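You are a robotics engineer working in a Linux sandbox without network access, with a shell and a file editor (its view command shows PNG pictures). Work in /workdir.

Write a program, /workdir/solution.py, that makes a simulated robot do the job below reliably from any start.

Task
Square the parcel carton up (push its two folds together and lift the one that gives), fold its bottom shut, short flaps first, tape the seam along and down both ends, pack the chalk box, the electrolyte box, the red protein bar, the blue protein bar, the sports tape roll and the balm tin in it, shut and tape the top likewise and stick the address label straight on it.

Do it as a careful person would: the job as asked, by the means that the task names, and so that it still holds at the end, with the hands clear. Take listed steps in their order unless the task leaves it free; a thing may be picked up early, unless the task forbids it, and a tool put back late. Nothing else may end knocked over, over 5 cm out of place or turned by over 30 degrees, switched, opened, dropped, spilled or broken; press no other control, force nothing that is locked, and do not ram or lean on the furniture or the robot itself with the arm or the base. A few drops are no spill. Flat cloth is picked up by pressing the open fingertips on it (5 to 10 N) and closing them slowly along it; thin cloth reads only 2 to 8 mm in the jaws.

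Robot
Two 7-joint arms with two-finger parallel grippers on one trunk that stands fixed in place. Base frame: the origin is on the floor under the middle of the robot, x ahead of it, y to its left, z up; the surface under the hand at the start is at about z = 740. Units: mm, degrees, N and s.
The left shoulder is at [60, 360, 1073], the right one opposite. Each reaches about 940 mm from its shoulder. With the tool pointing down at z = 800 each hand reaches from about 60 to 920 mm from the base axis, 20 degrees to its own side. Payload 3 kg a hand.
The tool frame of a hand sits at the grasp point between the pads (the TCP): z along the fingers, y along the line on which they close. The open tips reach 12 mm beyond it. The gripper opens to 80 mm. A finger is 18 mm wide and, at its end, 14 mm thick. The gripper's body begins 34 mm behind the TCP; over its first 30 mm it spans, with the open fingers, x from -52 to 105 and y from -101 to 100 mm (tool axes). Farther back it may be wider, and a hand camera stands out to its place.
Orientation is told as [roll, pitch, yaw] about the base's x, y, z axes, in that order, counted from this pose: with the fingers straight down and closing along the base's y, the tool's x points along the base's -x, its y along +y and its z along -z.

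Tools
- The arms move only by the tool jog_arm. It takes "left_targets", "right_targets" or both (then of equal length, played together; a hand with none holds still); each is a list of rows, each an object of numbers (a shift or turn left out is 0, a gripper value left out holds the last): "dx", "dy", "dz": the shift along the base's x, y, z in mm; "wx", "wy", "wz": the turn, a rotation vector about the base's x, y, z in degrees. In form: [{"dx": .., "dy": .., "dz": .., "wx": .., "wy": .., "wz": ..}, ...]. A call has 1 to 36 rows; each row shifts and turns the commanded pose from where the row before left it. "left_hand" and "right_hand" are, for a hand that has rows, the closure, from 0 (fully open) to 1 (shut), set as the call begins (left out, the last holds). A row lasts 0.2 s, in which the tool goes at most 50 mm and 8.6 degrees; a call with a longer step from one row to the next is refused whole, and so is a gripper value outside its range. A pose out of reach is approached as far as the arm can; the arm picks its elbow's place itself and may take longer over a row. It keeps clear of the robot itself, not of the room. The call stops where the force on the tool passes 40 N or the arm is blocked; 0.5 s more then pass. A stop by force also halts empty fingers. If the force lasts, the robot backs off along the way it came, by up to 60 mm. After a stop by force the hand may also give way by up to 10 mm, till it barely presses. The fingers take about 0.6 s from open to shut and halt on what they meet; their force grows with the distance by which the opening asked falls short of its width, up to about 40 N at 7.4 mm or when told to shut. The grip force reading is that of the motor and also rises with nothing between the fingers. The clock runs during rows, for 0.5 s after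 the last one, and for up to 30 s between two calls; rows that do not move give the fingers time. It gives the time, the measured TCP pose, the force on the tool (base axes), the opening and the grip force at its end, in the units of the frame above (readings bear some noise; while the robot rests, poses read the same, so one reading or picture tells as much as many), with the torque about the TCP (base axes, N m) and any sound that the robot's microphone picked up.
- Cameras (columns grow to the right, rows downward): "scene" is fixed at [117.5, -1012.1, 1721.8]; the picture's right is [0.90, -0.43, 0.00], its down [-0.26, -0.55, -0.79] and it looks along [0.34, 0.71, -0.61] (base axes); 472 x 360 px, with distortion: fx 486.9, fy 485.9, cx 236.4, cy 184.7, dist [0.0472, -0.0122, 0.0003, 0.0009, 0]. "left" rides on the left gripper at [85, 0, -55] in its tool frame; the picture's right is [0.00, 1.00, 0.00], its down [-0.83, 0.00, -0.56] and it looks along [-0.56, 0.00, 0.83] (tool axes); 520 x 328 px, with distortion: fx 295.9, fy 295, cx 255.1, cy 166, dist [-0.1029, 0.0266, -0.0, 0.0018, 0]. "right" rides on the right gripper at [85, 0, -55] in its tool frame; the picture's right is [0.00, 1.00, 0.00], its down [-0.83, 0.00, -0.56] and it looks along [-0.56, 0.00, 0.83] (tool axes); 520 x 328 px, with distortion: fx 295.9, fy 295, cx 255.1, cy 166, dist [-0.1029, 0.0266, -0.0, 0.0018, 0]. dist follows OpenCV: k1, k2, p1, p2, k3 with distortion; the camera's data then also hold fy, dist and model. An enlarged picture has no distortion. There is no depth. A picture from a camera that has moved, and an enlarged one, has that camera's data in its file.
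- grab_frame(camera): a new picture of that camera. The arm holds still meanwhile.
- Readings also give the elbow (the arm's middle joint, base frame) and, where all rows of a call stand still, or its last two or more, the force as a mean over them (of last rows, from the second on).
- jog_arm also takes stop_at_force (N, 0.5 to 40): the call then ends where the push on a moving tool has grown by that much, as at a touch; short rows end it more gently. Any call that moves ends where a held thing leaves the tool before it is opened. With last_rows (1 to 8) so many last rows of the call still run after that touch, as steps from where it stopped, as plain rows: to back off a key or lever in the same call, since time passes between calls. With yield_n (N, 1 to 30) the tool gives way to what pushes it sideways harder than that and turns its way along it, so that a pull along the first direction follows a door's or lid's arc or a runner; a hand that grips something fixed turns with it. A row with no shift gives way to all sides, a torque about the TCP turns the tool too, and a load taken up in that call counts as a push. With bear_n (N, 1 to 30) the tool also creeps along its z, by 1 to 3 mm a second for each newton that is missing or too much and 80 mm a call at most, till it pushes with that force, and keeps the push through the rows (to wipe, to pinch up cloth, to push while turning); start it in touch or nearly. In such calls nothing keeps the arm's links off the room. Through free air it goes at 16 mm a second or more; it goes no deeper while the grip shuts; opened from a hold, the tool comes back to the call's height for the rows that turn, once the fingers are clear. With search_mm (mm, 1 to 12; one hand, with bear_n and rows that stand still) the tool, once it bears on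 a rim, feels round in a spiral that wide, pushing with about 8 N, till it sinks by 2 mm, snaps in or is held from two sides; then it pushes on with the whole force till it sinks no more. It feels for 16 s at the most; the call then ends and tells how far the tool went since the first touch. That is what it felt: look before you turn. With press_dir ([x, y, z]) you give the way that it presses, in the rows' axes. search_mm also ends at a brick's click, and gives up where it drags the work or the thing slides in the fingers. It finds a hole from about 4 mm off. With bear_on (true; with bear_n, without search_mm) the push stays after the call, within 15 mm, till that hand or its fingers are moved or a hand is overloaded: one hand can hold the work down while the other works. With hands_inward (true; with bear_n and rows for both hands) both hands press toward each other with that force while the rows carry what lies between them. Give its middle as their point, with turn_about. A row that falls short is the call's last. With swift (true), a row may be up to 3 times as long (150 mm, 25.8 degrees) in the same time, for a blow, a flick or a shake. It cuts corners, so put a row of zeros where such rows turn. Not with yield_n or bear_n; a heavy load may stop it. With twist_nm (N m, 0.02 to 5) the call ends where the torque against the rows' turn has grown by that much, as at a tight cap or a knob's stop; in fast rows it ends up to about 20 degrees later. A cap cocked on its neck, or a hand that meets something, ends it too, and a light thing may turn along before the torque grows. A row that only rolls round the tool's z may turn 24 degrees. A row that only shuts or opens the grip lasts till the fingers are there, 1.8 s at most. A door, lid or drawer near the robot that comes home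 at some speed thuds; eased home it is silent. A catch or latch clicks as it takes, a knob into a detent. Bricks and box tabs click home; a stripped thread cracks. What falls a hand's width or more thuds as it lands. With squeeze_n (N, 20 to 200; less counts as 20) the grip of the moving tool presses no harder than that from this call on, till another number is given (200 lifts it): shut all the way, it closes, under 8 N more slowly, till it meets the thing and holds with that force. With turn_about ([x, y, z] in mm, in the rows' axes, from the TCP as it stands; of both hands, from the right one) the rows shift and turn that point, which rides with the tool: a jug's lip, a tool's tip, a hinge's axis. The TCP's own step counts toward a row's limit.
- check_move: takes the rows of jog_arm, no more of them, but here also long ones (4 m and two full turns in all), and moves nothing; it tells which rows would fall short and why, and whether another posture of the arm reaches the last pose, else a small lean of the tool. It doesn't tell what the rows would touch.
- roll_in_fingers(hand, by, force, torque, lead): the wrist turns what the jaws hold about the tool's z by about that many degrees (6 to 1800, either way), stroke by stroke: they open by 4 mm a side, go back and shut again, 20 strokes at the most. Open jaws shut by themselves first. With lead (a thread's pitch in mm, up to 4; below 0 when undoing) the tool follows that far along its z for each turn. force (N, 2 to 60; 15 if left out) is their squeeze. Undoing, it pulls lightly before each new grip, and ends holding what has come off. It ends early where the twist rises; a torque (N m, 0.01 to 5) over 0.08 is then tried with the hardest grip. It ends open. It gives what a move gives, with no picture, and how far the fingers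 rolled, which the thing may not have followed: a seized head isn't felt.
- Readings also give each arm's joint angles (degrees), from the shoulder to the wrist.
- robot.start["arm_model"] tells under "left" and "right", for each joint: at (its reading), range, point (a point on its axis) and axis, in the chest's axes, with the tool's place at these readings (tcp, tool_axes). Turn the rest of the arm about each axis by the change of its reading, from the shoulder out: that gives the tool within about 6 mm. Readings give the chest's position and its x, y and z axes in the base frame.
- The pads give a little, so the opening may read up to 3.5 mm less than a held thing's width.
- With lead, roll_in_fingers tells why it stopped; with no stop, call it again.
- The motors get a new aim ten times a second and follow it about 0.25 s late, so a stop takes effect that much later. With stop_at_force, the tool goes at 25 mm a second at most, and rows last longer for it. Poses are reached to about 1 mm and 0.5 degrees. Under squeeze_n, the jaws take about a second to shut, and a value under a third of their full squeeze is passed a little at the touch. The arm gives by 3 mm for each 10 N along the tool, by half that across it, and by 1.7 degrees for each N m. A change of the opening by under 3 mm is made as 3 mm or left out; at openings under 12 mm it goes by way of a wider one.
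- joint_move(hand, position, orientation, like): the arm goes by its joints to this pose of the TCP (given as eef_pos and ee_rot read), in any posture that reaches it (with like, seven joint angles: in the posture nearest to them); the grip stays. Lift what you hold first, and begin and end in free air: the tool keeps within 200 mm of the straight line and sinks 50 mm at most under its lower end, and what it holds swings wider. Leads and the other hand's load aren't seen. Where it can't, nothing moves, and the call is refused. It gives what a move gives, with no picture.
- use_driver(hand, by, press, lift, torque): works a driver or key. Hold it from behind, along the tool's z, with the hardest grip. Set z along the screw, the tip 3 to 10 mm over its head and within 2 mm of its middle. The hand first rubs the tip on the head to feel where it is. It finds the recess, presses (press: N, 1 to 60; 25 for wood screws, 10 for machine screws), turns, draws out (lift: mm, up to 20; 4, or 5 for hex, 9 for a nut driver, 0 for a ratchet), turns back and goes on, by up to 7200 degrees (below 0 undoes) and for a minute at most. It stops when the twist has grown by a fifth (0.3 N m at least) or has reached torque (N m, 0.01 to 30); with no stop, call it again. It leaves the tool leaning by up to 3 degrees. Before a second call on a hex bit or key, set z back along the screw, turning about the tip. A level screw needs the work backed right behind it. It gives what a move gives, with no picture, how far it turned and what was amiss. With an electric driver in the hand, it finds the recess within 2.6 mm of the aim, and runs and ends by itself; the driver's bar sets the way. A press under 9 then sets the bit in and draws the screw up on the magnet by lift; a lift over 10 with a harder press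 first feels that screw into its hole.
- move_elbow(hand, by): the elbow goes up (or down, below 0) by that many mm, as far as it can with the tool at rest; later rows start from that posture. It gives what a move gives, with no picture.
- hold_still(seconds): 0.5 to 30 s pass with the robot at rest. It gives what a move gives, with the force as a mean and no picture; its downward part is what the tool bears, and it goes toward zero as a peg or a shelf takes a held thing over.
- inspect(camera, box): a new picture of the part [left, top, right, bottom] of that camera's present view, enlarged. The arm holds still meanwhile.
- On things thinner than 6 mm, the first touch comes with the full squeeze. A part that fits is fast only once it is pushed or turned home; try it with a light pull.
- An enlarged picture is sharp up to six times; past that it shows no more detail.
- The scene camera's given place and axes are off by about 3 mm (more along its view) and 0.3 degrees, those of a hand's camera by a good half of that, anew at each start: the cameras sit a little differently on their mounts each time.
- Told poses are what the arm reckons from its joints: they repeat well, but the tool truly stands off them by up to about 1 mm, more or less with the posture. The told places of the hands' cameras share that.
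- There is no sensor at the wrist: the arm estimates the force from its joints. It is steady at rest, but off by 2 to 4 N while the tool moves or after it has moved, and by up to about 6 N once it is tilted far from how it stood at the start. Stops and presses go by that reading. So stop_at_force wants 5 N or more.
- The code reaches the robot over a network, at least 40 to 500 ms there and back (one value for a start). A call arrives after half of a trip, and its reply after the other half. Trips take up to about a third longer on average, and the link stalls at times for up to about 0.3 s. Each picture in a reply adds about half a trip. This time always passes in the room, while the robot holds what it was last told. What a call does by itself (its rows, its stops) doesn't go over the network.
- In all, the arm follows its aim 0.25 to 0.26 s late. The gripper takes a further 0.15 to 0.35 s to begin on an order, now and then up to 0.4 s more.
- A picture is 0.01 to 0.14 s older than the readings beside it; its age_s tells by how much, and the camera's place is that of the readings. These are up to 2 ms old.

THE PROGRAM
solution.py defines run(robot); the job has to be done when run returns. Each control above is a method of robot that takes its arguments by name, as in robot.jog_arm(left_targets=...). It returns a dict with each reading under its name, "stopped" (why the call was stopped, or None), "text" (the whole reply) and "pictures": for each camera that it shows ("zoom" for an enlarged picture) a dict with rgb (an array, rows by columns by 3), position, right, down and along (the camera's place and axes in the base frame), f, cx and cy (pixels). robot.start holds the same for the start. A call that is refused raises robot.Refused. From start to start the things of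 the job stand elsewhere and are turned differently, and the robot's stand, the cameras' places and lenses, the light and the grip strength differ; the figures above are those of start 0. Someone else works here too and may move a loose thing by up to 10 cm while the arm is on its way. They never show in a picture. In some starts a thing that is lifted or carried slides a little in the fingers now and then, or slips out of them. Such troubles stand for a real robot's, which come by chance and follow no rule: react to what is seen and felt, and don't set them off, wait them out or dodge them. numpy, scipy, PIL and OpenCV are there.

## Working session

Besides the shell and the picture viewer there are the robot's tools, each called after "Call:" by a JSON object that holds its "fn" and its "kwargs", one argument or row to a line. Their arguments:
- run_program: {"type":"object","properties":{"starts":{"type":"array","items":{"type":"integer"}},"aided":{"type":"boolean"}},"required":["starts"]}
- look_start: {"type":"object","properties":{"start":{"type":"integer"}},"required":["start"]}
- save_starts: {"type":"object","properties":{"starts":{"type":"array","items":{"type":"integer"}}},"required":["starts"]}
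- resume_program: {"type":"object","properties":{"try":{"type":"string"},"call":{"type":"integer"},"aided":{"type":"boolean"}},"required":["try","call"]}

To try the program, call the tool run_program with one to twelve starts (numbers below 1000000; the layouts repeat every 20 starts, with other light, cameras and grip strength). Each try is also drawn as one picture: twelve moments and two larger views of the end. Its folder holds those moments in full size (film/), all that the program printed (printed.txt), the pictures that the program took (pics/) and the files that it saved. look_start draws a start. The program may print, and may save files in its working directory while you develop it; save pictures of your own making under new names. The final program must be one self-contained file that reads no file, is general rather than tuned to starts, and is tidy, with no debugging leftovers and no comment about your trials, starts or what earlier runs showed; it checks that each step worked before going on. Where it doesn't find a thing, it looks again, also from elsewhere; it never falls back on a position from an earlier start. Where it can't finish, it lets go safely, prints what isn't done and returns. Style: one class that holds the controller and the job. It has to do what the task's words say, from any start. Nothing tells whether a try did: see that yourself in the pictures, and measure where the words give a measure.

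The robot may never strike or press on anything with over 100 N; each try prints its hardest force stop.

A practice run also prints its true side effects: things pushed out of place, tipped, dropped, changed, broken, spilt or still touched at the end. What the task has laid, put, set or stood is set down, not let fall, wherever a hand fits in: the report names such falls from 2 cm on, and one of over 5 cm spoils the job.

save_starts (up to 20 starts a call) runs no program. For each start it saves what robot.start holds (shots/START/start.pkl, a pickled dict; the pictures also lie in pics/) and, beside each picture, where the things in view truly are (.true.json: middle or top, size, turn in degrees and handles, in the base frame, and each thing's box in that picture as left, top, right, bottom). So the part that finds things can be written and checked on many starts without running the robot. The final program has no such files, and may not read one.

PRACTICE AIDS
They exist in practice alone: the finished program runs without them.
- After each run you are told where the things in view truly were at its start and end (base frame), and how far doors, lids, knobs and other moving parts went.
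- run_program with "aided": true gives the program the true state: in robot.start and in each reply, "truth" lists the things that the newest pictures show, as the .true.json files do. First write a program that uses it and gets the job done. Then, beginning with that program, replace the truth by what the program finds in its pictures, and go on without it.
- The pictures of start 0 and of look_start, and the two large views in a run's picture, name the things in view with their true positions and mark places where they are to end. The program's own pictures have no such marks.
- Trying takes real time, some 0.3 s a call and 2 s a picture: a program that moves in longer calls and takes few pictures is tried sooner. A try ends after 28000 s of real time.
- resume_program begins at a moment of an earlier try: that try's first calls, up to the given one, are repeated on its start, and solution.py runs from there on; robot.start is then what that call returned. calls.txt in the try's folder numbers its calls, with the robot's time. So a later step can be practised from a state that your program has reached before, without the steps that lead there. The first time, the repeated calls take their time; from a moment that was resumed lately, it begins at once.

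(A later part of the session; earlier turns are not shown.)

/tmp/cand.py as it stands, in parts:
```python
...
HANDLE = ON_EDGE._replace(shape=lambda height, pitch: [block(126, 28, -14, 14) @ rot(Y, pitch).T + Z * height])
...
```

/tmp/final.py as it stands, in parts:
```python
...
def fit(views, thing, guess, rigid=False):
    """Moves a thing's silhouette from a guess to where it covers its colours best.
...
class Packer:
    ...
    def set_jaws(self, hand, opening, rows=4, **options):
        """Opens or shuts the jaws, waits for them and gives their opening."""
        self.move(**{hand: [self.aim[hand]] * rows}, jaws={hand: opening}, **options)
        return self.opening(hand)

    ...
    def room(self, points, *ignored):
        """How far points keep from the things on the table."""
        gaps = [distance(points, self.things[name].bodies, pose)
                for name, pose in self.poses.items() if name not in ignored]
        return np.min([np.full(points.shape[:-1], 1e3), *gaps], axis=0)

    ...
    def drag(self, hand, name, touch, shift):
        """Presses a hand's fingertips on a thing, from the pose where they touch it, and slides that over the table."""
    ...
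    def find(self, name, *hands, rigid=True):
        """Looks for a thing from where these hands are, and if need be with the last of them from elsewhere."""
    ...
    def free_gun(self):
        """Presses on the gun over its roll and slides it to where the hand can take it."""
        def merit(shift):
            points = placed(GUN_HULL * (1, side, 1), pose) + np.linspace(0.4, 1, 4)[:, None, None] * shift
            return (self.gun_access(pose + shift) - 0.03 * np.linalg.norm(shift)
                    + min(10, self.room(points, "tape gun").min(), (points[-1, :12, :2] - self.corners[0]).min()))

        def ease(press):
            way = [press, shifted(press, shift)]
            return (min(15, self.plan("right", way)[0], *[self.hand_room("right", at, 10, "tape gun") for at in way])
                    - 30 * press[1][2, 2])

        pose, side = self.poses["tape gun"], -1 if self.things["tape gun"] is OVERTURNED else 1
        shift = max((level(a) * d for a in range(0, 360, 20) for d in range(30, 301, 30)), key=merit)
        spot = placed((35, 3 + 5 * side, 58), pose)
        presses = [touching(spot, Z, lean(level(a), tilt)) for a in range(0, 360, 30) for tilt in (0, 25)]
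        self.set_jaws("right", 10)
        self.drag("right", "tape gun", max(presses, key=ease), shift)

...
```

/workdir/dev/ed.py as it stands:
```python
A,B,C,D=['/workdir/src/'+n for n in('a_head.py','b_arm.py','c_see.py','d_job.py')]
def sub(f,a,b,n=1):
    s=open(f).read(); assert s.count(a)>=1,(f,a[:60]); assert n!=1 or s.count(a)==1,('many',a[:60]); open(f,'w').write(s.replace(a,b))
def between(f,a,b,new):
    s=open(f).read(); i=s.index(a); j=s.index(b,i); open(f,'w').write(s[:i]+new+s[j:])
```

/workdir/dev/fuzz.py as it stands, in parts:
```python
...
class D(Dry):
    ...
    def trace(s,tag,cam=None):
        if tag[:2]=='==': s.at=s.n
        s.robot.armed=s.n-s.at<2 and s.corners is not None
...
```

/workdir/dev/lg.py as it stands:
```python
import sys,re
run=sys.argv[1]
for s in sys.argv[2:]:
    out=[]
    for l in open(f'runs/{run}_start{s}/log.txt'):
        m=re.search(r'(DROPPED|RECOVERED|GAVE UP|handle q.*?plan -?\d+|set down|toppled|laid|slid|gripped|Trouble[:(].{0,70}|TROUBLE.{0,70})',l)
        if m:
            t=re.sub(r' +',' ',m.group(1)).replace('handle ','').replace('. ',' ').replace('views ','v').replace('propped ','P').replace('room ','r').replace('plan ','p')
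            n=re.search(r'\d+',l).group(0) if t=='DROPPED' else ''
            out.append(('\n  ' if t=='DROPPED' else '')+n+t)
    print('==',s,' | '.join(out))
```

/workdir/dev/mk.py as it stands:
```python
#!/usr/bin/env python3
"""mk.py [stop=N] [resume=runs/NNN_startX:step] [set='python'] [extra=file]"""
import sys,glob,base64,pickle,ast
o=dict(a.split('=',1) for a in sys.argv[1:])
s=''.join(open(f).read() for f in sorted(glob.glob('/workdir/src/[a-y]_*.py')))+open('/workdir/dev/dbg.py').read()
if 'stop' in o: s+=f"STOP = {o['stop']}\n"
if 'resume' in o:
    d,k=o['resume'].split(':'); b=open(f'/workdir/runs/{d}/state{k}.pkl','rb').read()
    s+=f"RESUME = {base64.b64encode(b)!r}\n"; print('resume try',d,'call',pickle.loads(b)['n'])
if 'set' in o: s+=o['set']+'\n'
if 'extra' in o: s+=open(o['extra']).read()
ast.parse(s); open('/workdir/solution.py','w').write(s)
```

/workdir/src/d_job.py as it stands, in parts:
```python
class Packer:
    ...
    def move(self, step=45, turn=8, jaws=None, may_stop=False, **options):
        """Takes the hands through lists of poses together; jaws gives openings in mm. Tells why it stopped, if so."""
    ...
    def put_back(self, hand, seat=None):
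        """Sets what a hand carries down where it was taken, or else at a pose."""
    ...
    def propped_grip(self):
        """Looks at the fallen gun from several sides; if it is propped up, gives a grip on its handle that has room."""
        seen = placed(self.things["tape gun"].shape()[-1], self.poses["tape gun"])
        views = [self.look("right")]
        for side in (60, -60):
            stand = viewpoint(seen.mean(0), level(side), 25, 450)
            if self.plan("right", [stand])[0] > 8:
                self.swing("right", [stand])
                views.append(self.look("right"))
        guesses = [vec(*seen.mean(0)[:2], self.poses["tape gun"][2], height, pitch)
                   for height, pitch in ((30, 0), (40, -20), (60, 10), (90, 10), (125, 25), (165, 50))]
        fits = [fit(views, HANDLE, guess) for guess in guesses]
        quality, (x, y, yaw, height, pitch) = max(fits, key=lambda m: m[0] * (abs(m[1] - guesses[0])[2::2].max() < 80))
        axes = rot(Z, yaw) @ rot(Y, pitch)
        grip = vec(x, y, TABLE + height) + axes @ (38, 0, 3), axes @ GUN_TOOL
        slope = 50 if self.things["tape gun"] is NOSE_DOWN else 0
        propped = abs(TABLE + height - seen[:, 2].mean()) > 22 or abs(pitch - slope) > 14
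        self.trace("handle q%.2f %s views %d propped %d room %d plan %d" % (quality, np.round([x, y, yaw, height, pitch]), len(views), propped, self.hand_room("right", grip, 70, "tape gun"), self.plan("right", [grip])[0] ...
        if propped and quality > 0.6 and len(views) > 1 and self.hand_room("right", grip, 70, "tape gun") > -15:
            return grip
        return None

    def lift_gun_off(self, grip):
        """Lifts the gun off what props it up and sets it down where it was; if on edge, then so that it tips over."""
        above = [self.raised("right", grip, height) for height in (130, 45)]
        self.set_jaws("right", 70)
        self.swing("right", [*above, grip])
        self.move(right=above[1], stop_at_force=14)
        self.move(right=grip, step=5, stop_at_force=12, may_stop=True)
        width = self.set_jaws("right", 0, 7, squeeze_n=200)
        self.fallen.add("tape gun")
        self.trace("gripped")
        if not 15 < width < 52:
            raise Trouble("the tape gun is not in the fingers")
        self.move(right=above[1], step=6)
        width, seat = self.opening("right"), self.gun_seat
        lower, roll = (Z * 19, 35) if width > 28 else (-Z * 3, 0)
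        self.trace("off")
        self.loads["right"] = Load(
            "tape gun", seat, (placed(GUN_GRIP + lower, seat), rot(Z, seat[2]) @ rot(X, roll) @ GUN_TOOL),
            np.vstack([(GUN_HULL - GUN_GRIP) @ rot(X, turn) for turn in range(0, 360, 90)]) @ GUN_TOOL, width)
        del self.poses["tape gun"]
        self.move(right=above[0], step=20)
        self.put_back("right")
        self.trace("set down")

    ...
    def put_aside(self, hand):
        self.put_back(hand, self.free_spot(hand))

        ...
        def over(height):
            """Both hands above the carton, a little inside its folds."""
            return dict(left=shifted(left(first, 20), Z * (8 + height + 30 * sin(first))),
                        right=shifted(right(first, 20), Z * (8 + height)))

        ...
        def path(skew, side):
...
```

View /workdir/chk/m.png

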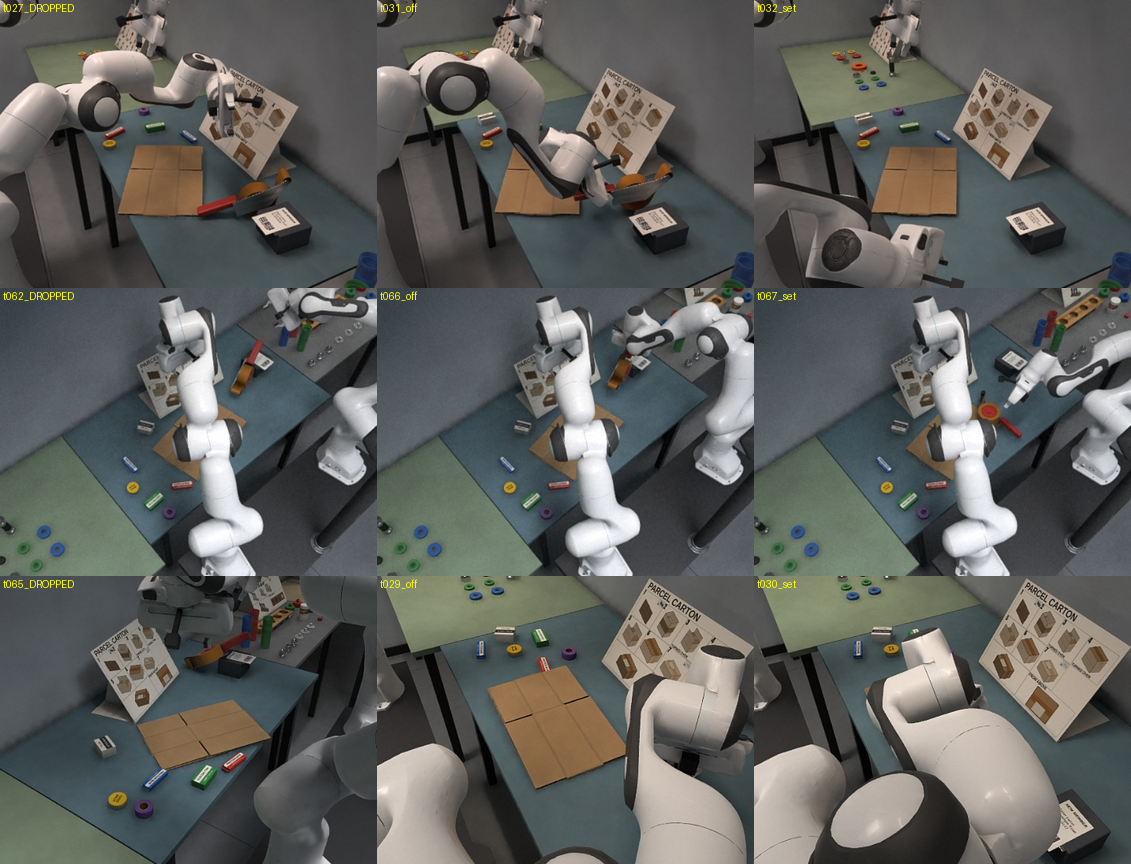

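```bash
cd /workdir && python3 - <<'E'
import sys; sys.path.insert(0,'dev')
from ed import *
sub(D,"abs(pitch - slope) > 14","not -9 < pitch - slope < 14")
sub(D,"""        self.move(right=above[0], step=20)
        self.put_back("right")
""","""        self.move(right=above[0], step=20)
        self.put_aside("right")
""")
sub(D,"sets it down where it was; if on edge, then so that it tips over.","sets it down in the open; if on edge, then so that it tips over.")
E
sed -n '/def return_gun/,/^    # ----\|^def run/p' src/d_job.py | head -50; python3 dev/mk.py set='DROPS=5;HIGH=(50,110);MAXT=99' extra=dev/e_prop.py
```

```text
    def return_gun(self):
        if self.gun_home is not None:
            self.take_gun()
            self.put_gun_away(UPRIGHT)

    def check_tape(self, top):
        """Sees that the carton stays shut, with tape all along its seam and 50 mm down both ends."""
        centre, s, _ = self.place("carton")
        for hand, inward in zip(HANDS, (-s, s)):
            self.swing(hand, [viewpoint(centre + Z * top, inward, 50, 480)], PARK_POSTURE)
        views = [self.look(h) for h in HANDS]
        if not self.sight("carton", views):
            raise Trouble("the flaps do not stay shut")
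        stations = np.array([(123, top - down) for down in range(50, 0, -10)] + [(a, top) for a in range(112, -1, -8)])
        contrast = [taped(view, stations * (side, 1), self.poses["carton"]) for view, side in zip(views, (1, -1))]
        self.trace("tape " + " | ".join(" ".join("%.0f" % (100 * x) for x in c) for c in contrast))
        if np.min(contrast) < 0.15:
            raise Trouble("the strip is not whole")

    def gun_grip(self, pose):
        """The room that the hand has at the gun in a pose, and its grip, which may be off the handle's middle."""
        grips = [(placed(GUN_GRIP + Y * off, pose), rot(Z, pose[2]) @ GUN_TOOL) for off in (0, 8, -8, 16, -16, 23, -23)]
        rooms = [min(6, self.hand_room("right", grip, 80, "tape gun")) for grip in grips]
        return max(rooms), grips[np.argmax(rooms)]

    def take_gun(self):
        """Lifts the tape gun by its handle, which comes to rest against the hand."""
        def off_middle(grip):
            return (grip[0] - placed(GUN_GRIP, self.poses["tape gun"])) * (1, 1, 0)

        def grasp():
            grip = self.gun_grip(self.poses["tape gun"])[1]
            self.set_jaws("right", min(80, 50 + 2 * np.linalg.norm(off_middle(grip))), 2)
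            return [grip]

        self.recover("tape gun")
        grip = self.approach("right", "tape gun", grasp)
        self.move(right=grip, step=10, stop_at_force=14)
        self.set_jaws("right", 0, 6, squeeze_n=200)
        self.gun_seat = self.poses["tape gun"] = self.poses["tape gun"] + off_middle(grip)
        if self.gun_home is None:
            self.gun_home = self.gun_seat
        self.lift("right", "tape gun", grip, GUN_HULL, 22)
        self.trace("lifted", None)

    def roller_in_hand(self):
        """Where the gun's roller is, in the tool's axes; a look at the gun tells if it has slid in the fingers."""
        if not self.holds("right"):
            raise Trouble("the tape gun is not in the fingers")
        load = self.loads["right"]
```

Call:
{"fn": "run_program", "kwargs": {
  "starts": [264,268,279,265,274],
  "aided": true
}}

```text
start 264: the program ran to its end; ended at 901 s after 434 calls; force stops 0; side effects: none; picture: runs/128_start264/film.png
truly, at the start (base frame, mm): parcel carton middle [488.0, 65.0, 742.0], turned -90.0 degrees; chalk box middle [519.0, 475.0, 757.0], turned 150.0 degrees; parcel carton inside top [443.0, 65.0, 828.0], turned -90.0 degrees; electrolyte box middle [626.0, 402.0, 753.0], turned -99.0 degrees; red protein bar middle [570.0, 239.0, 749.0], turned -102.0 degrees; blue protein bar middle [410.0, 431.0, 749.0], turned -109.0 degrees; sports tape roll middle [677.0, 268.0, 752.0], turned -38.0 degrees; balm tin middle [513.0, 369.0, 751.0], turned -104.0 degrees; address label middle [563.0, -465.0, 815.0], turned -90.0 degrees; parcel carton back wall middle [488.0, -105.0, 752.0], turned to 178.0 degrees (shut 90.0, open 0.0); parcel carton back bottom flap middle [394.0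, -105.0, 752.0], turned to 0.0 degrees (shut 90.0, open 0.0); parcel carton right wall middle [488.0, -140.0, 745.0], turned to 2.0 degrees (shut 90.0, open 0.0); parcel carton back top flap middle [582.0, -105.0, 752.0], turned to 0.0 degrees (shut 90.0, open 0.0); parcel carton right bottom flap middle [398.0, -140.0, 745.0], turned to -0.0 degrees (shut 90.0, open 0.0); parcel carton left wall middle [488.0, 100.0, 749.0], turned to 2.0 degrees (shut 90.0, open 0.0); parcel carton front bottom flap middle [394.0, 65.0, 742.0], turned to 0.0 degrees (shut 90.0, open 0.0)
truly, at the end (base frame, mm): chalk box middle [519.0, 475.0, 757.0], turned 150.0 degrees; parcel carton inside top [435.0, 74.0, 828.0], turned -87.0 degrees; electrolyte box middle [626.0, 402.0, 753.0], turned -99.0 degrees; red protein bar middle [569.0, 246.0, 749.0], turned -102.0 degrees; blue protein bar middle [410.0, 431.0, 749.0], turned -109.0 degrees; sports tape roll middle [677.0, 268.0, 752.0], turned -38.0 degrees; balm tin middle [513.0, 369.0, 751.0], turned -104.0 degrees; address label middle [563.0, -465.0, 815.0], turned -90.0 degrees; red tape gun middle [349.0, -469.0, 769.0], turned 117.0 degrees; label feeder middle [589.0, -465.0, 777.0], turned -90.0 degrees; parcel carton right bottom flap middle [402.0, -134.0, 745.0], turned to 0.2 degrees (shut 90.0, open 0.0); parcel carton right wall middle [492.0, -129.0, 745.0], turned to 2.0 degrees (shut 90.0, open 0.0); parcel carton back bottom flap middle [396.0, -99.0, 752.0], turned to -0.1 degrees (shut 90.0, open 0.0); parcel carton back wall middle [489.0, -93.0, 752.0], turned to 178.0 degrees (shut 90.0, open 0.0)
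truly, parts that move: parcel carton back wall turns from 90 (shut) to 0 (open) degrees: 178 at the start, 178 to 178 on the way, 178 at the end; parcel carton back bottom flap turns from 90 (shut) to 0 (open) degrees: 0 at the start, -0.1 to 0 on the way, -0.1 at the end; parcel carton right wall turns from 90 (shut) to 0 (open) degrees: 2 at the start, 2 to 2 on the way, 2 at the end; parcel carton back top flap turns from 90 (shut) to 0 (open) degrees: 0 at the start, 0 to 0.7 on the way, 0.3 at the end; parcel carton right bottom flap turns from 90 (shut) to 0 (open) degrees: -0 at the start, -0 to 0.3 on the way, 0.2 at the end; parcel carton left wall turns from 90 (shut) to 0 (open) degrees: 2 at the start, 2 to 2 on the way, 2 at the end; parcel carton front bottom flap turns from 90 (shut) to 0 (open) degrees: 0 at the start, 0 to 0 on the way, 0 at the end; parcel carton right top flap turns from 90 (shut) to 0 (open) degrees: -0 at the start, -0.3 to 0.1 on the way, 0.1 at the end

start 268: the program ran to its end; ended at 408 s after 235 calls; force stops 0; side effects: none; picture: runs/128_start268/film.png
truly, at the start (base frame, mm): parcel carton middle [661.0, 30.0, 742.0], turned -117.0 degrees; chalk box middle [561.0, 460.0, 757.0], turned -175.0 degrees; parcel carton inside top [621.0, 50.0, 828.0], turned -117.0 degrees; electrolyte box middle [722.0, 309.0, 753.0], turned 175.0 degrees; red protein bar middle [549.0, 341.0, 749.0], turned 23.0 degrees; blue protein bar middle [822.0, 171.0, 749.0], turned -81.0 degrees; sports tape roll middle [732.0, 475.0, 752.0], turned 108.0 degrees; balm tin middle [500.0, 251.0, 751.0], turned -15.0 degrees; address label middle [794.0, -465.0, 815.0], turned -93.0 degrees; parcel carton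 back top flap middle [667.0, -164.0, 752.0], turned to 0.0 degrees (shut 90.0, open 0.0); parcel carton back wall middle [584.0, -121.0, 752.0], turned to 178.0 degrees (shut 90.0, open 0.0); parcel carton right top flap middle [648.0, -193.0, 745.0], turned to -0.0 degrees (shut 90.0, open 0.0); parcel carton right wall middle [568.0, -153.0, 745.0], turned to 2.0 degrees (shut 90.0, open 0.0); parcel carton front top flap middle [744.0, -12.0, 742.0], turned to 0.0 degrees (shut 90.0, open 0.0); red tape gun middle [680.0, -312.0, 769.0], turned 0.0 degrees; parcel carton left top flap middle [757.0, 21.0, 749.0], turned to 0.0 degrees (shut 90.0, open 0.0)
truly, at the end (base frame, mm): chalk box middle [561.0, 460.0, 757.0], turned -175.0 degrees; parcel carton inside top [563.0, 81.0, 828.0], turned -121.0 degrees; electrolyte box middle [722.0, 309.0, 753.0], turned 175.0 degrees; red protein bar middle [549.0, 341.0, 749.0], turned 23.0 degrees; blue protein bar middle [822.0, 171.0, 749.0], turned -81.0 degrees; sports tape roll middle [732.0, 475.0, 752.0], turned 108.0 degrees; balm tin middle [500.0, 251.0, 751.0], turned -15.0 degrees; address label middle [794.0, -466.0, 815.0], turned -93.0 degrees
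truly, parts that move: parcel carton back top flap turns from 90 (shut) to 0 (open) degrees: 0 at the start, 0 to 0.4 on the way, 0.4 at the end; parcel carton back wall turns from 90 (shut) to 0 (open) degrees: 178 at the start, 178 to 178 on the way, 178 at the end; parcel carton right top flap turns from 90 (shut) to 0 (open) degrees: -0 at the start, -0.1 to -0 on the way, -0.1 at the end; parcel carton right wall turns from 90 (shut) to 0 (open) degrees: 2 at the start, 2 to 2 on the way, 2 at the end; parcel carton front top flap turns from 90 (shut) to 0 (open) degrees: 0 at the start, 0 to 0.2 on the way, 0.2 at the end; parcel carton left top flap turns from 90 (shut) to 0 (open) degrees: 0 at the start, -0.1 to 0 on the way, -0.1 at the end; parcel carton right bottom flap turns from 90 (shut) to 0 (open) degrees: -0 at the start, -0 to -0 on the way, 0 at the end; parcel carton back bottom flap turns from 90 (shut) to 0 (open) degrees: 0 at the start, 0 to 0.3 on the way, 0.3 at the end

start 279: the program ran to its end; ended at 393 s after 222 calls; force stops 0; side effects: none; picture: runs/128_start279/film.png
truly, at the start (base frame, mm): parcel carton middle [531.0, 112.0, 742.0], turned -79.0 degrees; chalk box middle [749.0, 205.0, 757.0], turned -147.0 degrees; parcel carton inside top [488.0, 103.0, 828.0], turned -79.0 degrees; electrolyte box middle [423.0, 409.0, 753.0], turned 93.0 degrees; red protein bar middle [402.0, 268.0, 749.0], turned -124.0 degrees; blue protein bar middle [639.0, 383.0, 749.0], turned -178.0 degrees; sports tape roll middle [336.0, 393.0, 752.0], turned -133.0 degrees; balm tin middle [533.0, 442.0, 751.0], turned 87.0 degrees; address label middle [655.0, -490.0, 815.0], turned -85.0 degrees; parcel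 carton back bottom flap middle [473.0, -73.0, 752.0], turned to 0.0 degrees (shut 90.0, open 0.0); parcel carton back wall middle [565.0, -55.0, 752.0], turned to 178.0 degrees (shut 90.0, open 0.0); parcel carton front bottom flap middle [439.0, 93.0, 742.0], turned to 0.0 degrees (shut 90.0, open 0.0); parcel carton left bottom flap middle [436.0, 129.0, 749.0], turned to 0.0 degrees (shut 90.0, open 0.0); parcel carton left wall middle [524.0, 146.0, 749.0], turned to 2.0 degrees (shut 90.0, open 0.0); parcel carton back top flap middle [657.0, -36.0, 752.0], turned to 0.0 degrees (shut 90.0, open 0.0); parcel carton left top flap middle [612.0, 164.0, 749.0], turned to 0.0 degrees (shut 90.0, open 0.0)
truly, at the end (base frame, mm): chalk box middle [749.0, 205.0, 757.0], turned -147.0 degrees; parcel carton inside top [486.0, 106.0, 828.0], turned -79.0 degrees; electrolyte box middle [423.0, 409.0, 753.0], turned 93.0 degrees; red protein bar middle [402.0, 268.0, 749.0], turned -124.0 degrees; blue protein bar middle [639.0, 383.0, 749.0], turned -178.0 degrees; sports tape roll middle [336.0, 393.0, 752.0], turned -133.0 degrees; balm tin middle [533.0, 442.0, 751.0], turned 87.0 degrees; address label middle [656.0, -490.0, 815.0], turned -85.0 degrees
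truly, parts that move: parcel carton back bottom flap turns from 90 (shut) to 0 (open) degrees: 0 at the start, 0 to 0.2 on the way, 0.2 at the end; parcel carton back wall turns from 90 (shut) to 0 (open) degrees: 178 at the start, 178 to 178 on the way, 178 at the end; parcel carton front bottom flap turns from 90 (shut) to 0 (open) degrees: 0 at the start, 0 to 0 on the way, 0 at the end; parcel carton left bottom flap turns from 90 (shut) to 0 (open) degrees: 0 at the start, 0 to 0.3 on the way, 0.3 at the end; parcel carton left wall turns from 90 (shut) to 0 (open) degrees: 2 at the start, 2 to 2 on the way, 2 at the end; parcel carton back top flap turns from 90 (shut) to 0 (open) degrees: 0 at the start, 0 to 0.2 on the way, 0.2 at the end; parcel carton left top flap turns from 90 (shut) to 0 (open) degrees: 0 at the start, 0 to 0 on the way, 0 at the end; parcel carton right bottom flap turns from 90 (shut) to 0 (open) degrees: -0 at the start, -0 to 0.1 on the way, 0.1 at the end

start 265: the program ran to its end; ended at 679 s after 368 calls; force stops 0; side effects: none; picture: runs/128_start265/film.png
truly, at the start (base frame, mm): parcel carton middle [620.0, 30.0, 742.0], turned -96.0 degrees; chalk box middle [808.0, 213.0, 757.0], turned 80.0 degrees; parcel carton inside top [575.0, 35.0, 828.0], turned -96.0 degrees; electrolyte box middle [537.0, 422.0, 753.0], turned -69.0 degrees; red protein bar middle [535.0, 228.0, 749.0], turned 115.0 degrees; blue protein bar middle [708.0, 267.0, 749.0], turned -101.0 degrees; sports tape roll middle [645.0, 424.0, 752.0], turned -83.0 degrees; balm tin middle [726.0, 390.0, 751.0], turned 159.0 degrees; address label middle [633.0, -514.0, 815.0], turned -107.0 degrees; parcel carton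 back bottom flap middle [508.0, -129.0, 752.0], turned to 0.0 degrees (shut 90.0, open 0.0); parcel carton back wall middle [602.0, -139.0, 752.0], turned to 178.0 degrees (shut 90.0, open 0.0); parcel carton right bottom flap middle [509.0, -164.0, 745.0], turned to -0.0 degrees (shut 90.0, open 0.0); parcel carton right wall middle [598.0, -174.0, 745.0], turned to 2.0 degrees (shut 90.0, open 0.0); parcel carton back top flap middle [695.0, -149.0, 752.0], turned to 0.0 degrees (shut 90.0, open 0.0); parcel carton right top flap middle [687.0, -183.0, 745.0], turned to -0.0 degrees (shut 90.0, open 0.0); red tape gun middle [683.0, -349.0, 769.0], turned 0.0 degrees
truly, at the end (base frame, mm): chalk box middle [808.0, 213.0, 757.0], turned 80.0 degrees; parcel carton inside top [562.0, 74.0, 841.0], turned -93.0 degrees; electrolyte box middle [537.0, 422.0, 753.0], turned -69.0 degrees; red protein bar middle [535.0, 228.0, 749.0], turned 115.0 degrees; blue protein bar middle [708.0, 267.0, 749.0], turned -101.0 degrees; sports tape roll middle [645.0, 424.0, 752.0], turned -83.0 degrees; balm tin middle [726.0, 390.0, 751.0], turned 159.0 degrees; address label middle [632.0, -515.0, 815.0], turned -107.0 degrees; red tape gun middle [806.0, -404.0, 769.0], turned 68.0 degrees; label feeder middle [657.0, -522.0, 777.0], turned -107.0 degrees; blue shaker cup middle [853.0, -733.0, 817.0], turned -90.0 degrees; green shaker cup middle [763.0, -778.0, 817.0], turned -90.0 degrees; whisk ball middle [648.0, -728.0, 757.0], turned -90.0 degrees; parcel carton back top flap middle [691.0, -97.0, 753.0], turned to -0.2 degrees (shut 90.0, open 0.0); parcel carton right wall middle [595.0, -127.0, 744.0], turned to 2.0 degrees (shut 90.0, open 0.0); leaflet middle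 [1006.0, -70.0, 873.0], turned -94.0 degrees
truly, parts that move: parcel carton back bottom flap turns from 90 (shut) to 0 (open) degrees: 0 at the start, 0 to 0.3 on the way, 0.3 at the end; parcel carton back wall turns from 90 (shut) to 0 (open) degrees: 178 at the start, 178 to 178 on the way, 178 at the end; parcel carton right bottom flap turns from 90 (shut) to 0 (open) degrees: -0 at the start, -0 to 0.1 on the way, 0.1 at the end; parcel carton right wall turns from 90 (shut) to 0 (open) degrees: 2 at the start, 2 to 2 on the way, 2 at the end; parcel carton back top flap turns from 90 (shut) to 0 (open) degrees: 0 at the start, -0.2 to 0 on the way, -0.2 at the end; parcel carton right top flap turns from 90 (shut) to 0 (open) degrees: -0 at the start, -0 to 0.5 on the way, 0.5 at the end; parcel carton left wall turns from 90 (shut) to 0 (open) degrees: 2 at the start, 2 to 2 on the way, 2 at the end; parcel carton left bottom flap turns from 90 (shut) to 0 (open) degrees: 0.2 at the start, 0.2 to 0.2 on the way, 0.2 at the end

start 274: the program ran to its end; ended at 870 s after 435 calls; force stops 0; side effects: none; picture: runs/128_start274/film.png
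truly, at the start (base frame, mm): parcel carton middle [491.0, 128.0, 742.0], turned -75.0 degrees; chalk box middle [382.0, 434.0, 757.0], turned 142.0 degrees; parcel carton inside top [448.0, 116.0, 828.0], turned -75.0 degrees; electrolyte box middle [708.0, 189.0, 753.0], turned -12.0 degrees; red protein bar middle [738.0, 461.0, 749.0], turned 39.0 degrees; blue protein bar middle [533.0, 369.0, 749.0], turned -64.0 degrees; sports tape roll middle [433.0, 574.0, 752.0], turned 76.0 degrees; balm tin middle [542.0, 520.0, 751.0], turned 114.0 degrees; address label middle [562.0, -397.0, 815.0], turned -70.0 degrees; parcel carton back wall middle [536.0, -36.0, 752.0], turned to 178.0 degrees (shut 90.0, open 0.0); parcel carton back bottom flap middle [446.0, -61.0, 752.0], turned to 0.0 degrees (shut 90.0, open 0.0); parcel carton front bottom flap middle [400.0, 103.0, 742.0], turned to 0.0 degrees (shut 90.0, open 0.0); parcel carton left wall middle [482.0, 162.0, 749.0], turned to 2.0 degrees (shut 90.0, open 0.0); parcel carton left bottom flap middle [395.0, 138.0, 749.0], turned to 0.0 degrees (shut 90.0, open 0.0); parcel carton back top flap middle [627.0, -11.0, 752.0], turned to 0.0 degrees (shut 90.0, open 0.0); parcel carton front top flap middle [581.0, 153.0, 742.0], turned to 0.0 degrees (shut 90.0, open 0.0)
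truly, at the end (base frame, mm): chalk box middle [382.0, 434.0, 757.0], turned 142.0 degrees; parcel carton inside top [457.0, 138.0, 828.0], turned -78.0 degrees; electrolyte box middle [708.0, 189.0, 753.0], turned -12.0 degrees; red protein bar middle [738.0, 461.0, 749.0], turned 39.0 degrees; blue protein bar middle [533.0, 369.0, 749.0], turned -64.0 degrees; sports tape roll middle [433.0, 574.0, 752.0], turned 76.0 degrees; balm tin middle [542.0, 520.0, 751.0], turned 114.0 degrees; address label middle [562.0, -397.0, 815.0], turned -70.0 degrees; red tape gun middle [801.0, -299.0, 769.0], turned -16.0 degrees; label feeder middle [586.0, -388.0, 777.0], turned -70.0 degrees; parcel carton right top flap middle [631.0, -35.0, 745.0], turned to -0.0 degrees (shut 90.0, open 0.0); blue shaker cup middle [753.0, -633.0, 817.0], turned -90.0 degrees; parcel carton back top flap middle [628.0, 1.0, 751.0], turned to 0.4 degrees (shut 90.0, open 0.0); parcel carton back wall middle [536.0, -19.0, 752.0], turned to 178.0 degrees (shut 90.0, open 0.0); parcel carton back bottom flap middle [444.0, -38.0, 751.0], turned to 0.4 degrees (shut 90.0, open 0.0); leaflet middle [914.0, 96.0, 873.0], turned -93.0 degrees
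truly, parts that move: parcel carton back wall turns from 90 (shut) to 0 (open) degrees: 178 at the start, 178 to 178 on the way, 178 at the end; parcel carton back bottom flap turns from 90 (shut) to 0 (open) degrees: 0 at the start, 0 to 0.4 on the way, 0.4 at the end; parcel carton front bottom flap turns from 90 (shut) to 0 (open) degrees: 0 at the start, 0 to 0.1 on the way, 0.1 at the end; parcel carton left wall turns from 90 (shut) to 0 (open) degrees: 2 at the start, 2 to 2 on the way, 2 at the end; parcel carton left bottom flap turns from 90 (shut) to 0 (open) degrees: 0 at the start, -0.1 to 0 on the way, -0.1 at the end; parcel carton back top flap turns from 90 (shut) to 0 (open) degrees: 0 at the start, 0 to 0.4 on the way, 0.4 at the end; parcel carton front top flap turns from 90 (shut) to 0 (open) degrees: 0 at the start, 0 to 0 on the way, 0 at the end; parcel carton right wall turns from 90 (shut) to 0 (open) degrees: 2 at the start, 2 to 2 on the way, 2 at the end
```

```bash
cd /workdir && cp keep/final_22a.py solution.py; python3 dev/lg.py 128 264 268 279 265 274 | cut -c1-600
```

```text
== 264 
  15DROPPED | q0.97 [673 -80 264 40 -27.] v2 P1 r7 p35 | gripped | set down | q0.86 [ 606 -213 298 21 0.] v3 P0 r30 p56 | RECOVERED | 
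  32DROPPED | q0.86 [ 739 -551 97 27 -5.] v3 P0 r2 p12 | RECOVERED | 
  42DROPPED | q0.81 [ 538 -438 100 102 21.] v3 P1 r3 p32 | gripped | set down | q0.83 [ 386 -561 98 27 -4.] v3 P0 r23 p14 | RECOVERED | 
  58DROPPED | q0.84 [ 575 -423 67 146 41.] v3 P1 r34 p24 | gripped | TROUBLE <lambda>:2236 take_gun:1677 recover:1042 lift_gun_off:1147 _move2:218 | q0.79 [ 573 -424 67 99 23.] v3 P1 r0 p35 | gripped | set down | q0.82 [ 390 -564 100 26 -5.] v3 P0 r17 p13 | RECOVERED | 
  78DROPPED | q0.95 [ 536 -405 95 162 52.] v3 P0 r44 p31 | TROUBLE <lambda>:2236 take_gun:1677 recover:1045 topple:1109 _move2:2185 Trou | q0.78 [ 391 -444 55 16 4.] v3 P0 r0 p22 | laid | q0.85 [ 410 -535 117 24 -0.] v3 P0 r2 p17 | RECOVERED
== 268 
  15DROPPED | q0.80 [ 645 -231 37 25 4.] v3 P0 r-1 p43 | laid | q0.87 [ 604 -315 348 27 -0.] v3 P0 r3 p50 | RECOVERED | 
  33DROPPED | q0.92 [ 966 -423 114 -9 4.] v1 P1 r-11 p-106 | slid | q0.85 [ 777 -276 117 28 -1.] v3 P0 r34 p36 | RECOVERED | 
  47DROPPED | q0.78 [ 897 -462 104 54 10.] v1 P1 r-33 p-23 | TROUBLE <lambda>:2236 take_gun:1677 recover:1047 free_gun:1176 drag_gun:1201  | TROUBLE <lambda>:2236 take_gun:1677 recover:1047 free_gun:1176 drag_gun:1201  | TROUBLE <lambda>:2236 take_gun:1677 recover:1047 free_gun:1176 drag_gun:1201  | TROUBLE <lambda>:2236 take_gun:1677 recover:1047 free_gun:1176 drag_gun:1201  | GAVE UP
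== 279 
  15DROPPED | q0.84 [ 381 -447 336 27 0.] v3 P0 r109 p21 | RECOVERED | 
  27DROPPED | q0.97 [ 565 -192 288 41 -23.] v3 P1 r38 p50 | gripped | set down | q0.85 [ 452 -370 260 25 -1.] v3 P0 r57 p27 | RECOVERED | 
  43DROPPED | q0.77 [ 640 -461 92 106 25.] v3 P1 r5 p35 | TROUBLE <lambda>:2236 take_gun:1677 recover:1042 lift_gun_off:1142 set_jaws:7 | TROUBLE <lambda>:2236 take_gun:1677 recover:1047 free_gun:1176 drag_gun:1201  | TROUBLE <lambda>:2236 take_gun:1677 recover:1047 free_gun:1176 drag_gun:1201  | TROUBLE <lambda>:2236 take_gun:1677 recover:1047 free_gun:1176 drag_gun:1201  | GAVE UP
== 265 
  15DROPPED | q0.79 [ 631 -457 125 93 18.] v3 P1 r10 p51 | gripped | set down | q0.85 [ 581 -314 330 27 -1.] v3 P0 r25 p49 | RECOVERED | 
  31DROPPED | q0.86 [ 579 -233 250 27 -4.] v3 P0 r5 p56 | RECOVERED | 
  41DROPPED | q0.79 [ 680 -478 22 122 31.] v3 P1 r16 p25 | gripped | set down | q0.85 [ 742 -348 191 28 4.] v3 P0 r17 p39 | RECOVERED | 
  57DROPPED | q0.79 [ 658 -466 123 96 18.] v3 P1 r0 p57 | gripped | set down | q0.86 [ 716 -348 191 29 3.] v3 P0 r10 p48 | RECOVERED | 
  73DROPPED | q0.91 [ 763 -637 68 30 1.] v3 P0 r-28 p10 | slid | q0.88 [ 792 -489 68 28 0.] v3 P0 r15 p36 | RECOVERED
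== 274 
  15DROPPED | q0.76 [ 626 -390 31 103 24.] v3 P1 r3 p30 | gripped | set down | q0.87 [ 691 -269 -4 25 1.] v3 P0 r34 p30 | RECOVERED | 
  31DROPPED | q0.85 [ 539 -339 58 90 19.] v3 P1 r-7 p26 | gripped | set down | q0.87 [ 717 -273 -2 25 2.] v3 P0 r43 p31 | RECOVERED | 
  47DROPPED | q0.85 [ 464 -207 297 42 -16.] v3 P1 r43 p33 | gripped | set down | q0.87 [ 680 -276 -0 25 -0.] v3 P0 r22 p29 | RECOVERED | 
  63DROPPED | q0.91 [ 553 -352 115 156 45.] v3 P0 r41 p29 | TROUBLE <lambda>:2236 take_gun:1677 recover:1045 Trouble('the tape gun is not | q0.96 [ 551 -374 139 138 30.] v3 P1 r34 p26 | gripped | set down | q0.86 [ 732 -277 341 25 -0.] v3 P0 r34 p31 | RECOVERED | 
  84DROPPED | q0.80 [ 541 -370 102 105 22.] v3 P1 r6 p31 | gripped | set down | q0.85 [ 713 -290 -17 25 1.] v3 P0 r32 p31 | RECOVERED
```

```bash
cd /workdir && grep -h TROUBLE runs/128_start279/log.txt | head -2 | cut -c1-520; grep -h TROUBLE runs/128_start264/log.txt | cut -c1-420; grep -h TROUBLE runs/128_start268/log.txt | head -1 | cut -c1-300;  grep -h TROUBLE runs/127_start263/log.txt | head -1 | cut -c1-400
```

```text
TROUBLE <lambda>:2236 take_gun:1677 recover:1042 lift_gun_off:1142 set_jaws:744 _move2:2185 Trouble('stopped in row 2 (right hand): the held thing left the tool; the commanded pose is now the measured one')
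TROUBLE <lambda>:2236 take_gun:1677 recover:1047 free_gun:1176 drag_gun:1201 drag:909 bear_on:899 _move2:2185 Trouble("stopped in row 1 (right hand): the force on the tool changed by as much as was asked; the commanded pose now lies on the row's line, as far along as the tool got")
TROUBLE <lambda>:2236 take_gun:1677 recover:1042 lift_gun_off:1147 _move2:2185 Trouble('stopped in row 4 (right hand): the held thing left the tool; the commanded pose is now the measured one')
TROUBLE <lambda>:2236 take_gun:1677 recover:1045 topple:1109 _move2:2185 Trouble('right hand out of reach, approached as far as the arm can: row 1 (row 1: joint 4, 7 at its end (1 is at the shoulder); short by 5.0 mm and 1.0 degrees)')
TROUBLE <lambda>:2236 take_gun:1677 recover:1047 free_gun:1176 drag_gun:1201 drag:909 bear_on:899 _move2:2185 Trouble("stopped in row 1 (right hand): the force on the tool changed by as much as was asked; the commanded pose now lies on the row's line, as far along as the tool got")
TROUBLE <lambda>:2236 take_gun:1677 recover:1042 lift_gun_off:1156 put_back:889 _move2:2185 Trouble("stopped in row 2 (right hand): the force on the tool changed by as much as was asked; the commanded pose now lies on the row's line, as far along as the tool got")
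```

```bash
cd /workdir && grep -n "self.fallen" src/d_job.py | cut -c1-140; sed -n '/def move_gun_off/,/^    def [a-ln-z]/p' src/d_job.py | head -30; sed -n '/def put_gun_away/,/def return_gun/p' src/d_job.py; cat dev/all.sh
```

```text
14:        self.fallen = set()                                 # what has slipped out and has not been seen since
256:            self.fallen.add(load.name)
321:        forms = FORMS[name] if name in self.fallen else [self.things[name]]
322:        tracked = name in self.poses and name not in self.fallen
333:            self.fallen.discard(name)
338:        if name not in self.fallen and self.sight(name, [self.look(h) for h in hands], rigid):
413:            self.fallen.add(name)
415:            unseen = name in self.fallen
432:            self.fallen.add(name)
523:        self.fallen.add("tape gun")
613:        self.fallen.add("tape gun")
1271:            self.fallen.add(name)
1325:        self.fallen.add("tape gun")
    def move_gun_off(self, name):
        """Slides the gun away from an item that has fallen close to it; tells if it did."""
        def apart(pose):
            return distance(self.place(name)[0], THINGS["tape gun"].bodies, pose)

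        if name not in ITEMS or apart(self.poses["tape gun"]) > 80:
            return False
        if self.gun_home is None:
            self.gun_home = self.poses["tape gun"]
        self.pack_with("right")
        self.free_gun(lambda pose: min(120, apart(pose)) / 4 + min(5, leeway("tape gun", pose, self.site[None])[0]))
        self.trace("way gun %s" % self.poses["tape gun"].round(), None)
        self.fallen.add("tape gun")
        self.find("tape gun", "right")
        return True

    def rake(self, name, least):
    def put_gun_away(self, top):
        """Lays the gun down: where it belongs, if it is not in the way there or if the top is taped."""
        load = self.loads["right"]
        aside = top == ON_LEGS and leeway("tape gun", self.gun_home, self.site[None])[0] < 0
        seat = self.free_spot("right") if aside else self.gun_home
        self.swing("right", [self.raised("right", moved(load.grip, load.seat, seat), h) for h in (200, 45, 0)])
        if top == UPRIGHT:
            self.clear_gun_home()
        self.park("left")
        self.put_back("right", seat)
        if not aside:
            self.gun_home = None

    def clear_gun_home(self):
        """Slides the taped carton to the left, if it stands where the gun belongs."""
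        shifts = np.outer(range(0, 130, 10), Y)
        for wanted in (5, 0, 0, 0):
            room = leeway("tape gun", self.gun_home, self.place("carton")[0] + shifts, self.poses["carton"][2],
                          OUTLINE, SHUT[UPRIGHT])
            if room[0] >= wanted:
                return
            self.drag_carton(85, UPRIGHT, shifts[np.argmax(room.clip(None, 15))])
            self.park("left")
            self.find("carton", "left")
        raise Trouble("the carton stays in the gun's way")

    def return_gun(self):
#!/bin/bash
cd /workdir; export OMP_NUM_THREADS=1; python3 dev/fake.py 0 1 2 3 4 5 6 7 8 9 > /tmp/f1.txt 2>&1 & python3 dev/fake.py 10 11 12 13 14 15 16 17 18 19 > /tmp/f2.txt 2>&1; wait; cat /tmp/f1.txt /tmp/f2.txt | sed 's/ t[0-9]* calls.*//' | paste - - | tr -s ' \t' ' '
```

```bash
cd /workdir && python3 - <<'E'
import sys; sys.path.insert(0,'dev')
from ed import *
sub(D,"""        width = self.set_jaws("right", 0, 7, squeeze_n=200)
        self.fallen.add("tape gun")
        self.trace("gripped")
        if not 15 < width < 52:""","""        if not 15 < self.set_jaws("right", 0, 7, squeeze_n=200) < 52:""")
sub(D,"""for height in (130, 45)]
        self.set_jaws("right", 70)
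""","""for height in (130, 45)]
        self.fallen.add("tape gun")
        self.set_jaws("right", 70)
""")
sub(D,"""        self.set_jaws("right", 10)
        self.drag("right", "tape gun", max(presses, key=ease), shift)""","""        self.fallen.add("tape gun")
        self.set_jaws("right", 10)
        self.drag("right", "tape gun", max(presses, key=ease), shift)""")
sub(D,"""        self.fallen.add("tape gun")
        self.find("tape gun", "right")
        return True""","""        self.find("tape gun", "right")
        return True""")
E
python3 dev/final.py && awk 'length>120{print FILENAME": "FNR}' solution.py; sed -n '/def propped_grip/,/def gun_access/p' solution.py; (time bash dev/all.sh) 2>&1 | tail -16 | cut -c1-200; python3 dev/fuzz.py 1 2 3 2>&1 | tail -8 | cut -c1-200
```

```text
2019 lines
    def propped_grip(self):
        """Looks at the fallen gun from several sides; if it is propped up, gives a grip on its handle that has room."""
        seen = placed(self.things["tape gun"].shape()[-1], self.poses["tape gun"])
        views = [self.look("right")]
        for side in (60, -60):
            stand = viewpoint(seen.mean(0), level(side), 25, 450)
            if self.plan("right", [stand])[0] > 8:
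                self.swing("right", [stand])
                views.append(self.look("right"))
        guesses = [vec(*seen.mean(0)[:2], self.poses["tape gun"][2], height, pitch)
                   for height, pitch in ((30, 0), (40, -20), (60, 10), (90, 10), (125, 25), (165, 50))]
        fits = [fit(views, HANDLE, guess) for guess in guesses]
        quality, (x, y, yaw, height, pitch) = max(fits, key=lambda m: m[0] * (abs(m[1] - guesses[0])[2::2].max() < 80))
        axes = rot(Z, yaw) @ rot(Y, pitch)
        grip = vec(x, y, TABLE + height) + axes @ (38, 0, 3), axes @ GUN_TOOL
        slope = 50 if self.things["tape gun"] is NOSE_DOWN else 0
        propped = abs(TABLE + height - seen[:, 2].mean()) > 22 or not -9 < pitch - slope < 14
        if propped and quality > 0.6 and len(views) > 1 and self.hand_room("right", grip, 70, "tape gun") > -15:
            return grip
        return None

    def lift_gun_off(self, grip):
        """Lifts the gun off what props it up and sets it down in the open; if on edge, then so that it tips over."""
        above = [self.raised("right", grip, height) for height in (130, 45)]
        self.fallen.add("tape gun")
        self.set_jaws("right", 70)
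        self.swing("right", [*above, grip])
        self.move(right=above[1], stop_at_force=14)
        self.move(right=grip, step=5, stop_at_force=12, may_stop=True)
        if not 15 < self.set_jaws("right", 0, 7, squeeze_n=200) < 52:
            raise Trouble("the tape gun is not in the fingers")
        self.move(right=above[1], step=6)
        width, seat = self.opening("right"), self.gun_seat
        lower, roll = (Z * 19, 35) if width > 28 else (-Z * 3, 0)
        self.loads["right"] = Load(
            "tape gun", seat, (placed(GUN_GRIP + lower, seat), rot(Z, seat[2]) @ rot(X, roll) @ GUN_TOOL),
            np.vstack([(GUN_HULL - GUN_GRIP) @ rot(X, turn) for turn in range(0, 360, 90)]) @ GUN_TOOL, width)
        del self.poses["tape gun"]
        self.move(right=above[0], step=20)
        self.put_aside("right")

    def gun_access(self, pose):
8 site [580. -45.] room 63 reach 0 put_in.l.carton/arm=-6 stick_label.l.ARMS=-2
9 site [480. -35.] room 14 reach 3 spot 45 30 aside tape gun [ 720. -280. 2.] rake [21. 77. 0.] merit 30 plan 35 lean -89 cam -37 spot 62 30 aside chalk box [640. 340. 108.] spot 45 30 spot 65 30 rake
10 site [530. -45.] room 111 reach 0 spot 60 30 aside chalk box [640. 320. 159.] slid open_tube.l.blue=-4 open_tube.l.carton/arm=-6 draw_gun.r.JOINT=7 put_in.l.carton/arm=-12 stick_label.l.ARMS=-2
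11 site [525. -30.] room 77 reach 13 spot 59 30 aside chalk box [ 640. 360. -161.] rake [-39. -10. 0.] merit 34 plan 39 lean -180 cam 50 spot 30 30 aside blue protein bar [480. 340. -64.] rake.l.blue=
12 site [580. -20.] room 90 reach 0 slid open_tube.l.red=-12 open_tube.l.blue=-16 open_tube.l.carton/arm=-16 pick.l.JOINT=6 put_in.l.carton/arm=-11 stick_label.l.ARMS=-2
13 site [480. -35.] room 14 reach 3 spot 39 30 aside tape gun [ 740. -340. 2.] spot 61 30 aside electrolyte box [600. 260. 123.] slid spot 39 30 rake [100. 0. 0.] merit 33 plan 10 lean -180 cam 49 ope
14 site [480. -40.] room 14 reach 0 spot 27 30 aside tape gun [ 780. -280. -6.] spot 27 30 slid open_tube.l.carton/arm=-18 fold_short.l.JOINT=9 draw_gun.r.JOINT=7 draw_gun.r.ARMS=0 put_in.l.carton/arm
15 site [530. -45.] room 105 reach 0 spot 52 30 aside red protein bar [580. 360. -88.] slid open_tube.l.carton/arm=-18 draw_gun.r.JOINT=7 put_in.l.carton/arm=-7 stick_label.l.ARMS=-2
16 site [520. -20.] room 24 reach 2 spot 40 30 aside tape gun [ 600. -320. -28.] slid spot 41 30 rake [ 39. -10. 0.] merit 34 plan 12 lean -180 cam 49 rake [60. 0. 0.] merit 34 plan 11 lean -180 cam 4
17 site [530. -20.] room 26 reach 0 spot 37 30 aside tape gun [ 500. -380. -54.] spot 55 30 open_tube.l.carton/arm=-14 draw_gun.r.JOINT=8 put_in.l.carton/arm=-6 stick_label.l.ARMS=-2
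18 site [530. -45.] room 85 reach 0 spot 60 30 aside tape gun [ 620. -380. 7.] spot 43 30 aside red protein bar [540. 420. 81.] spot 60 30 slid open_tube.l.sports=-4 draw_gun.r.JOINT=7 put_in.l.carton
19 site [490. -30.] room 21 reach 1 rake [80. 0. 0.] merit 33 plan 13 lean -180 cam 49 open_tube.l.carton/arm=-19 draw_gun.r.JOINT=7 draw_gun.r.ARMS=-3 put_in.l.carton/arm=-5 rake.l.sports=-14 stick_l

real	4m5.048s
user	7m48.664s
sys	0m3.586s
1 troubles 10 unclear 1 The parcel is packed, taped and labelled. |  cpu18
2 troubles 7 unclear 2 The parcel is packed, taped and labelled. |  cpu15
3 troubles 10 unclear 4 The parcel is packed, taped and labelled. |  cpu18
```

```bash
cd /workdir && python3 - <<'E'
import sys; sys.path.insert(0,'dev')
from ed import *
sub(D,'''gives a grip on its handle that has room."""
''','''gives a grip on its handle that has room."""
        def merit(match):                   # a fit that has swapped the handle's ends counts for nothing
            return match[0] * (abs(match[1] - guesses[0])[2::2].max() < 80)

''')
sub(D,'''        fits = [fit(views, HANDLE, guess) for guess in guesses]
        quality, (x, y, yaw, height, pitch) = max(fits, key=lambda m: m[0] * (abs(m[1] - guesses[0])[2::2].max() < 80))
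''','''        quality, (x, y, yaw, height, pitch) = max((fit(views, HANDLE, guess) for guess in guesses), key=merit)
''')
E
grep -ciE "trouble|not done|error" /tmp/f1.txt /tmp/f2.txt; python3 dev/final.py && awk 'length>120{print FILENAME": "FNR}' solution.py; python3 -m pyflakes solution.py 2>&1 | head; grep -nE "trace|truth|open\(" solution.py | head; cp solution.py keep/final_24a.py; rm -rf keep/src_24a; cp -r src keep/src_24a; diff keep/final_22a.py solution.py | grep -c '^[<>]'
```

```text
/tmp/f1.txt:0
/tmp/f2.txt:0
2021 lines
python3.13: No module named pyflakes
60
```

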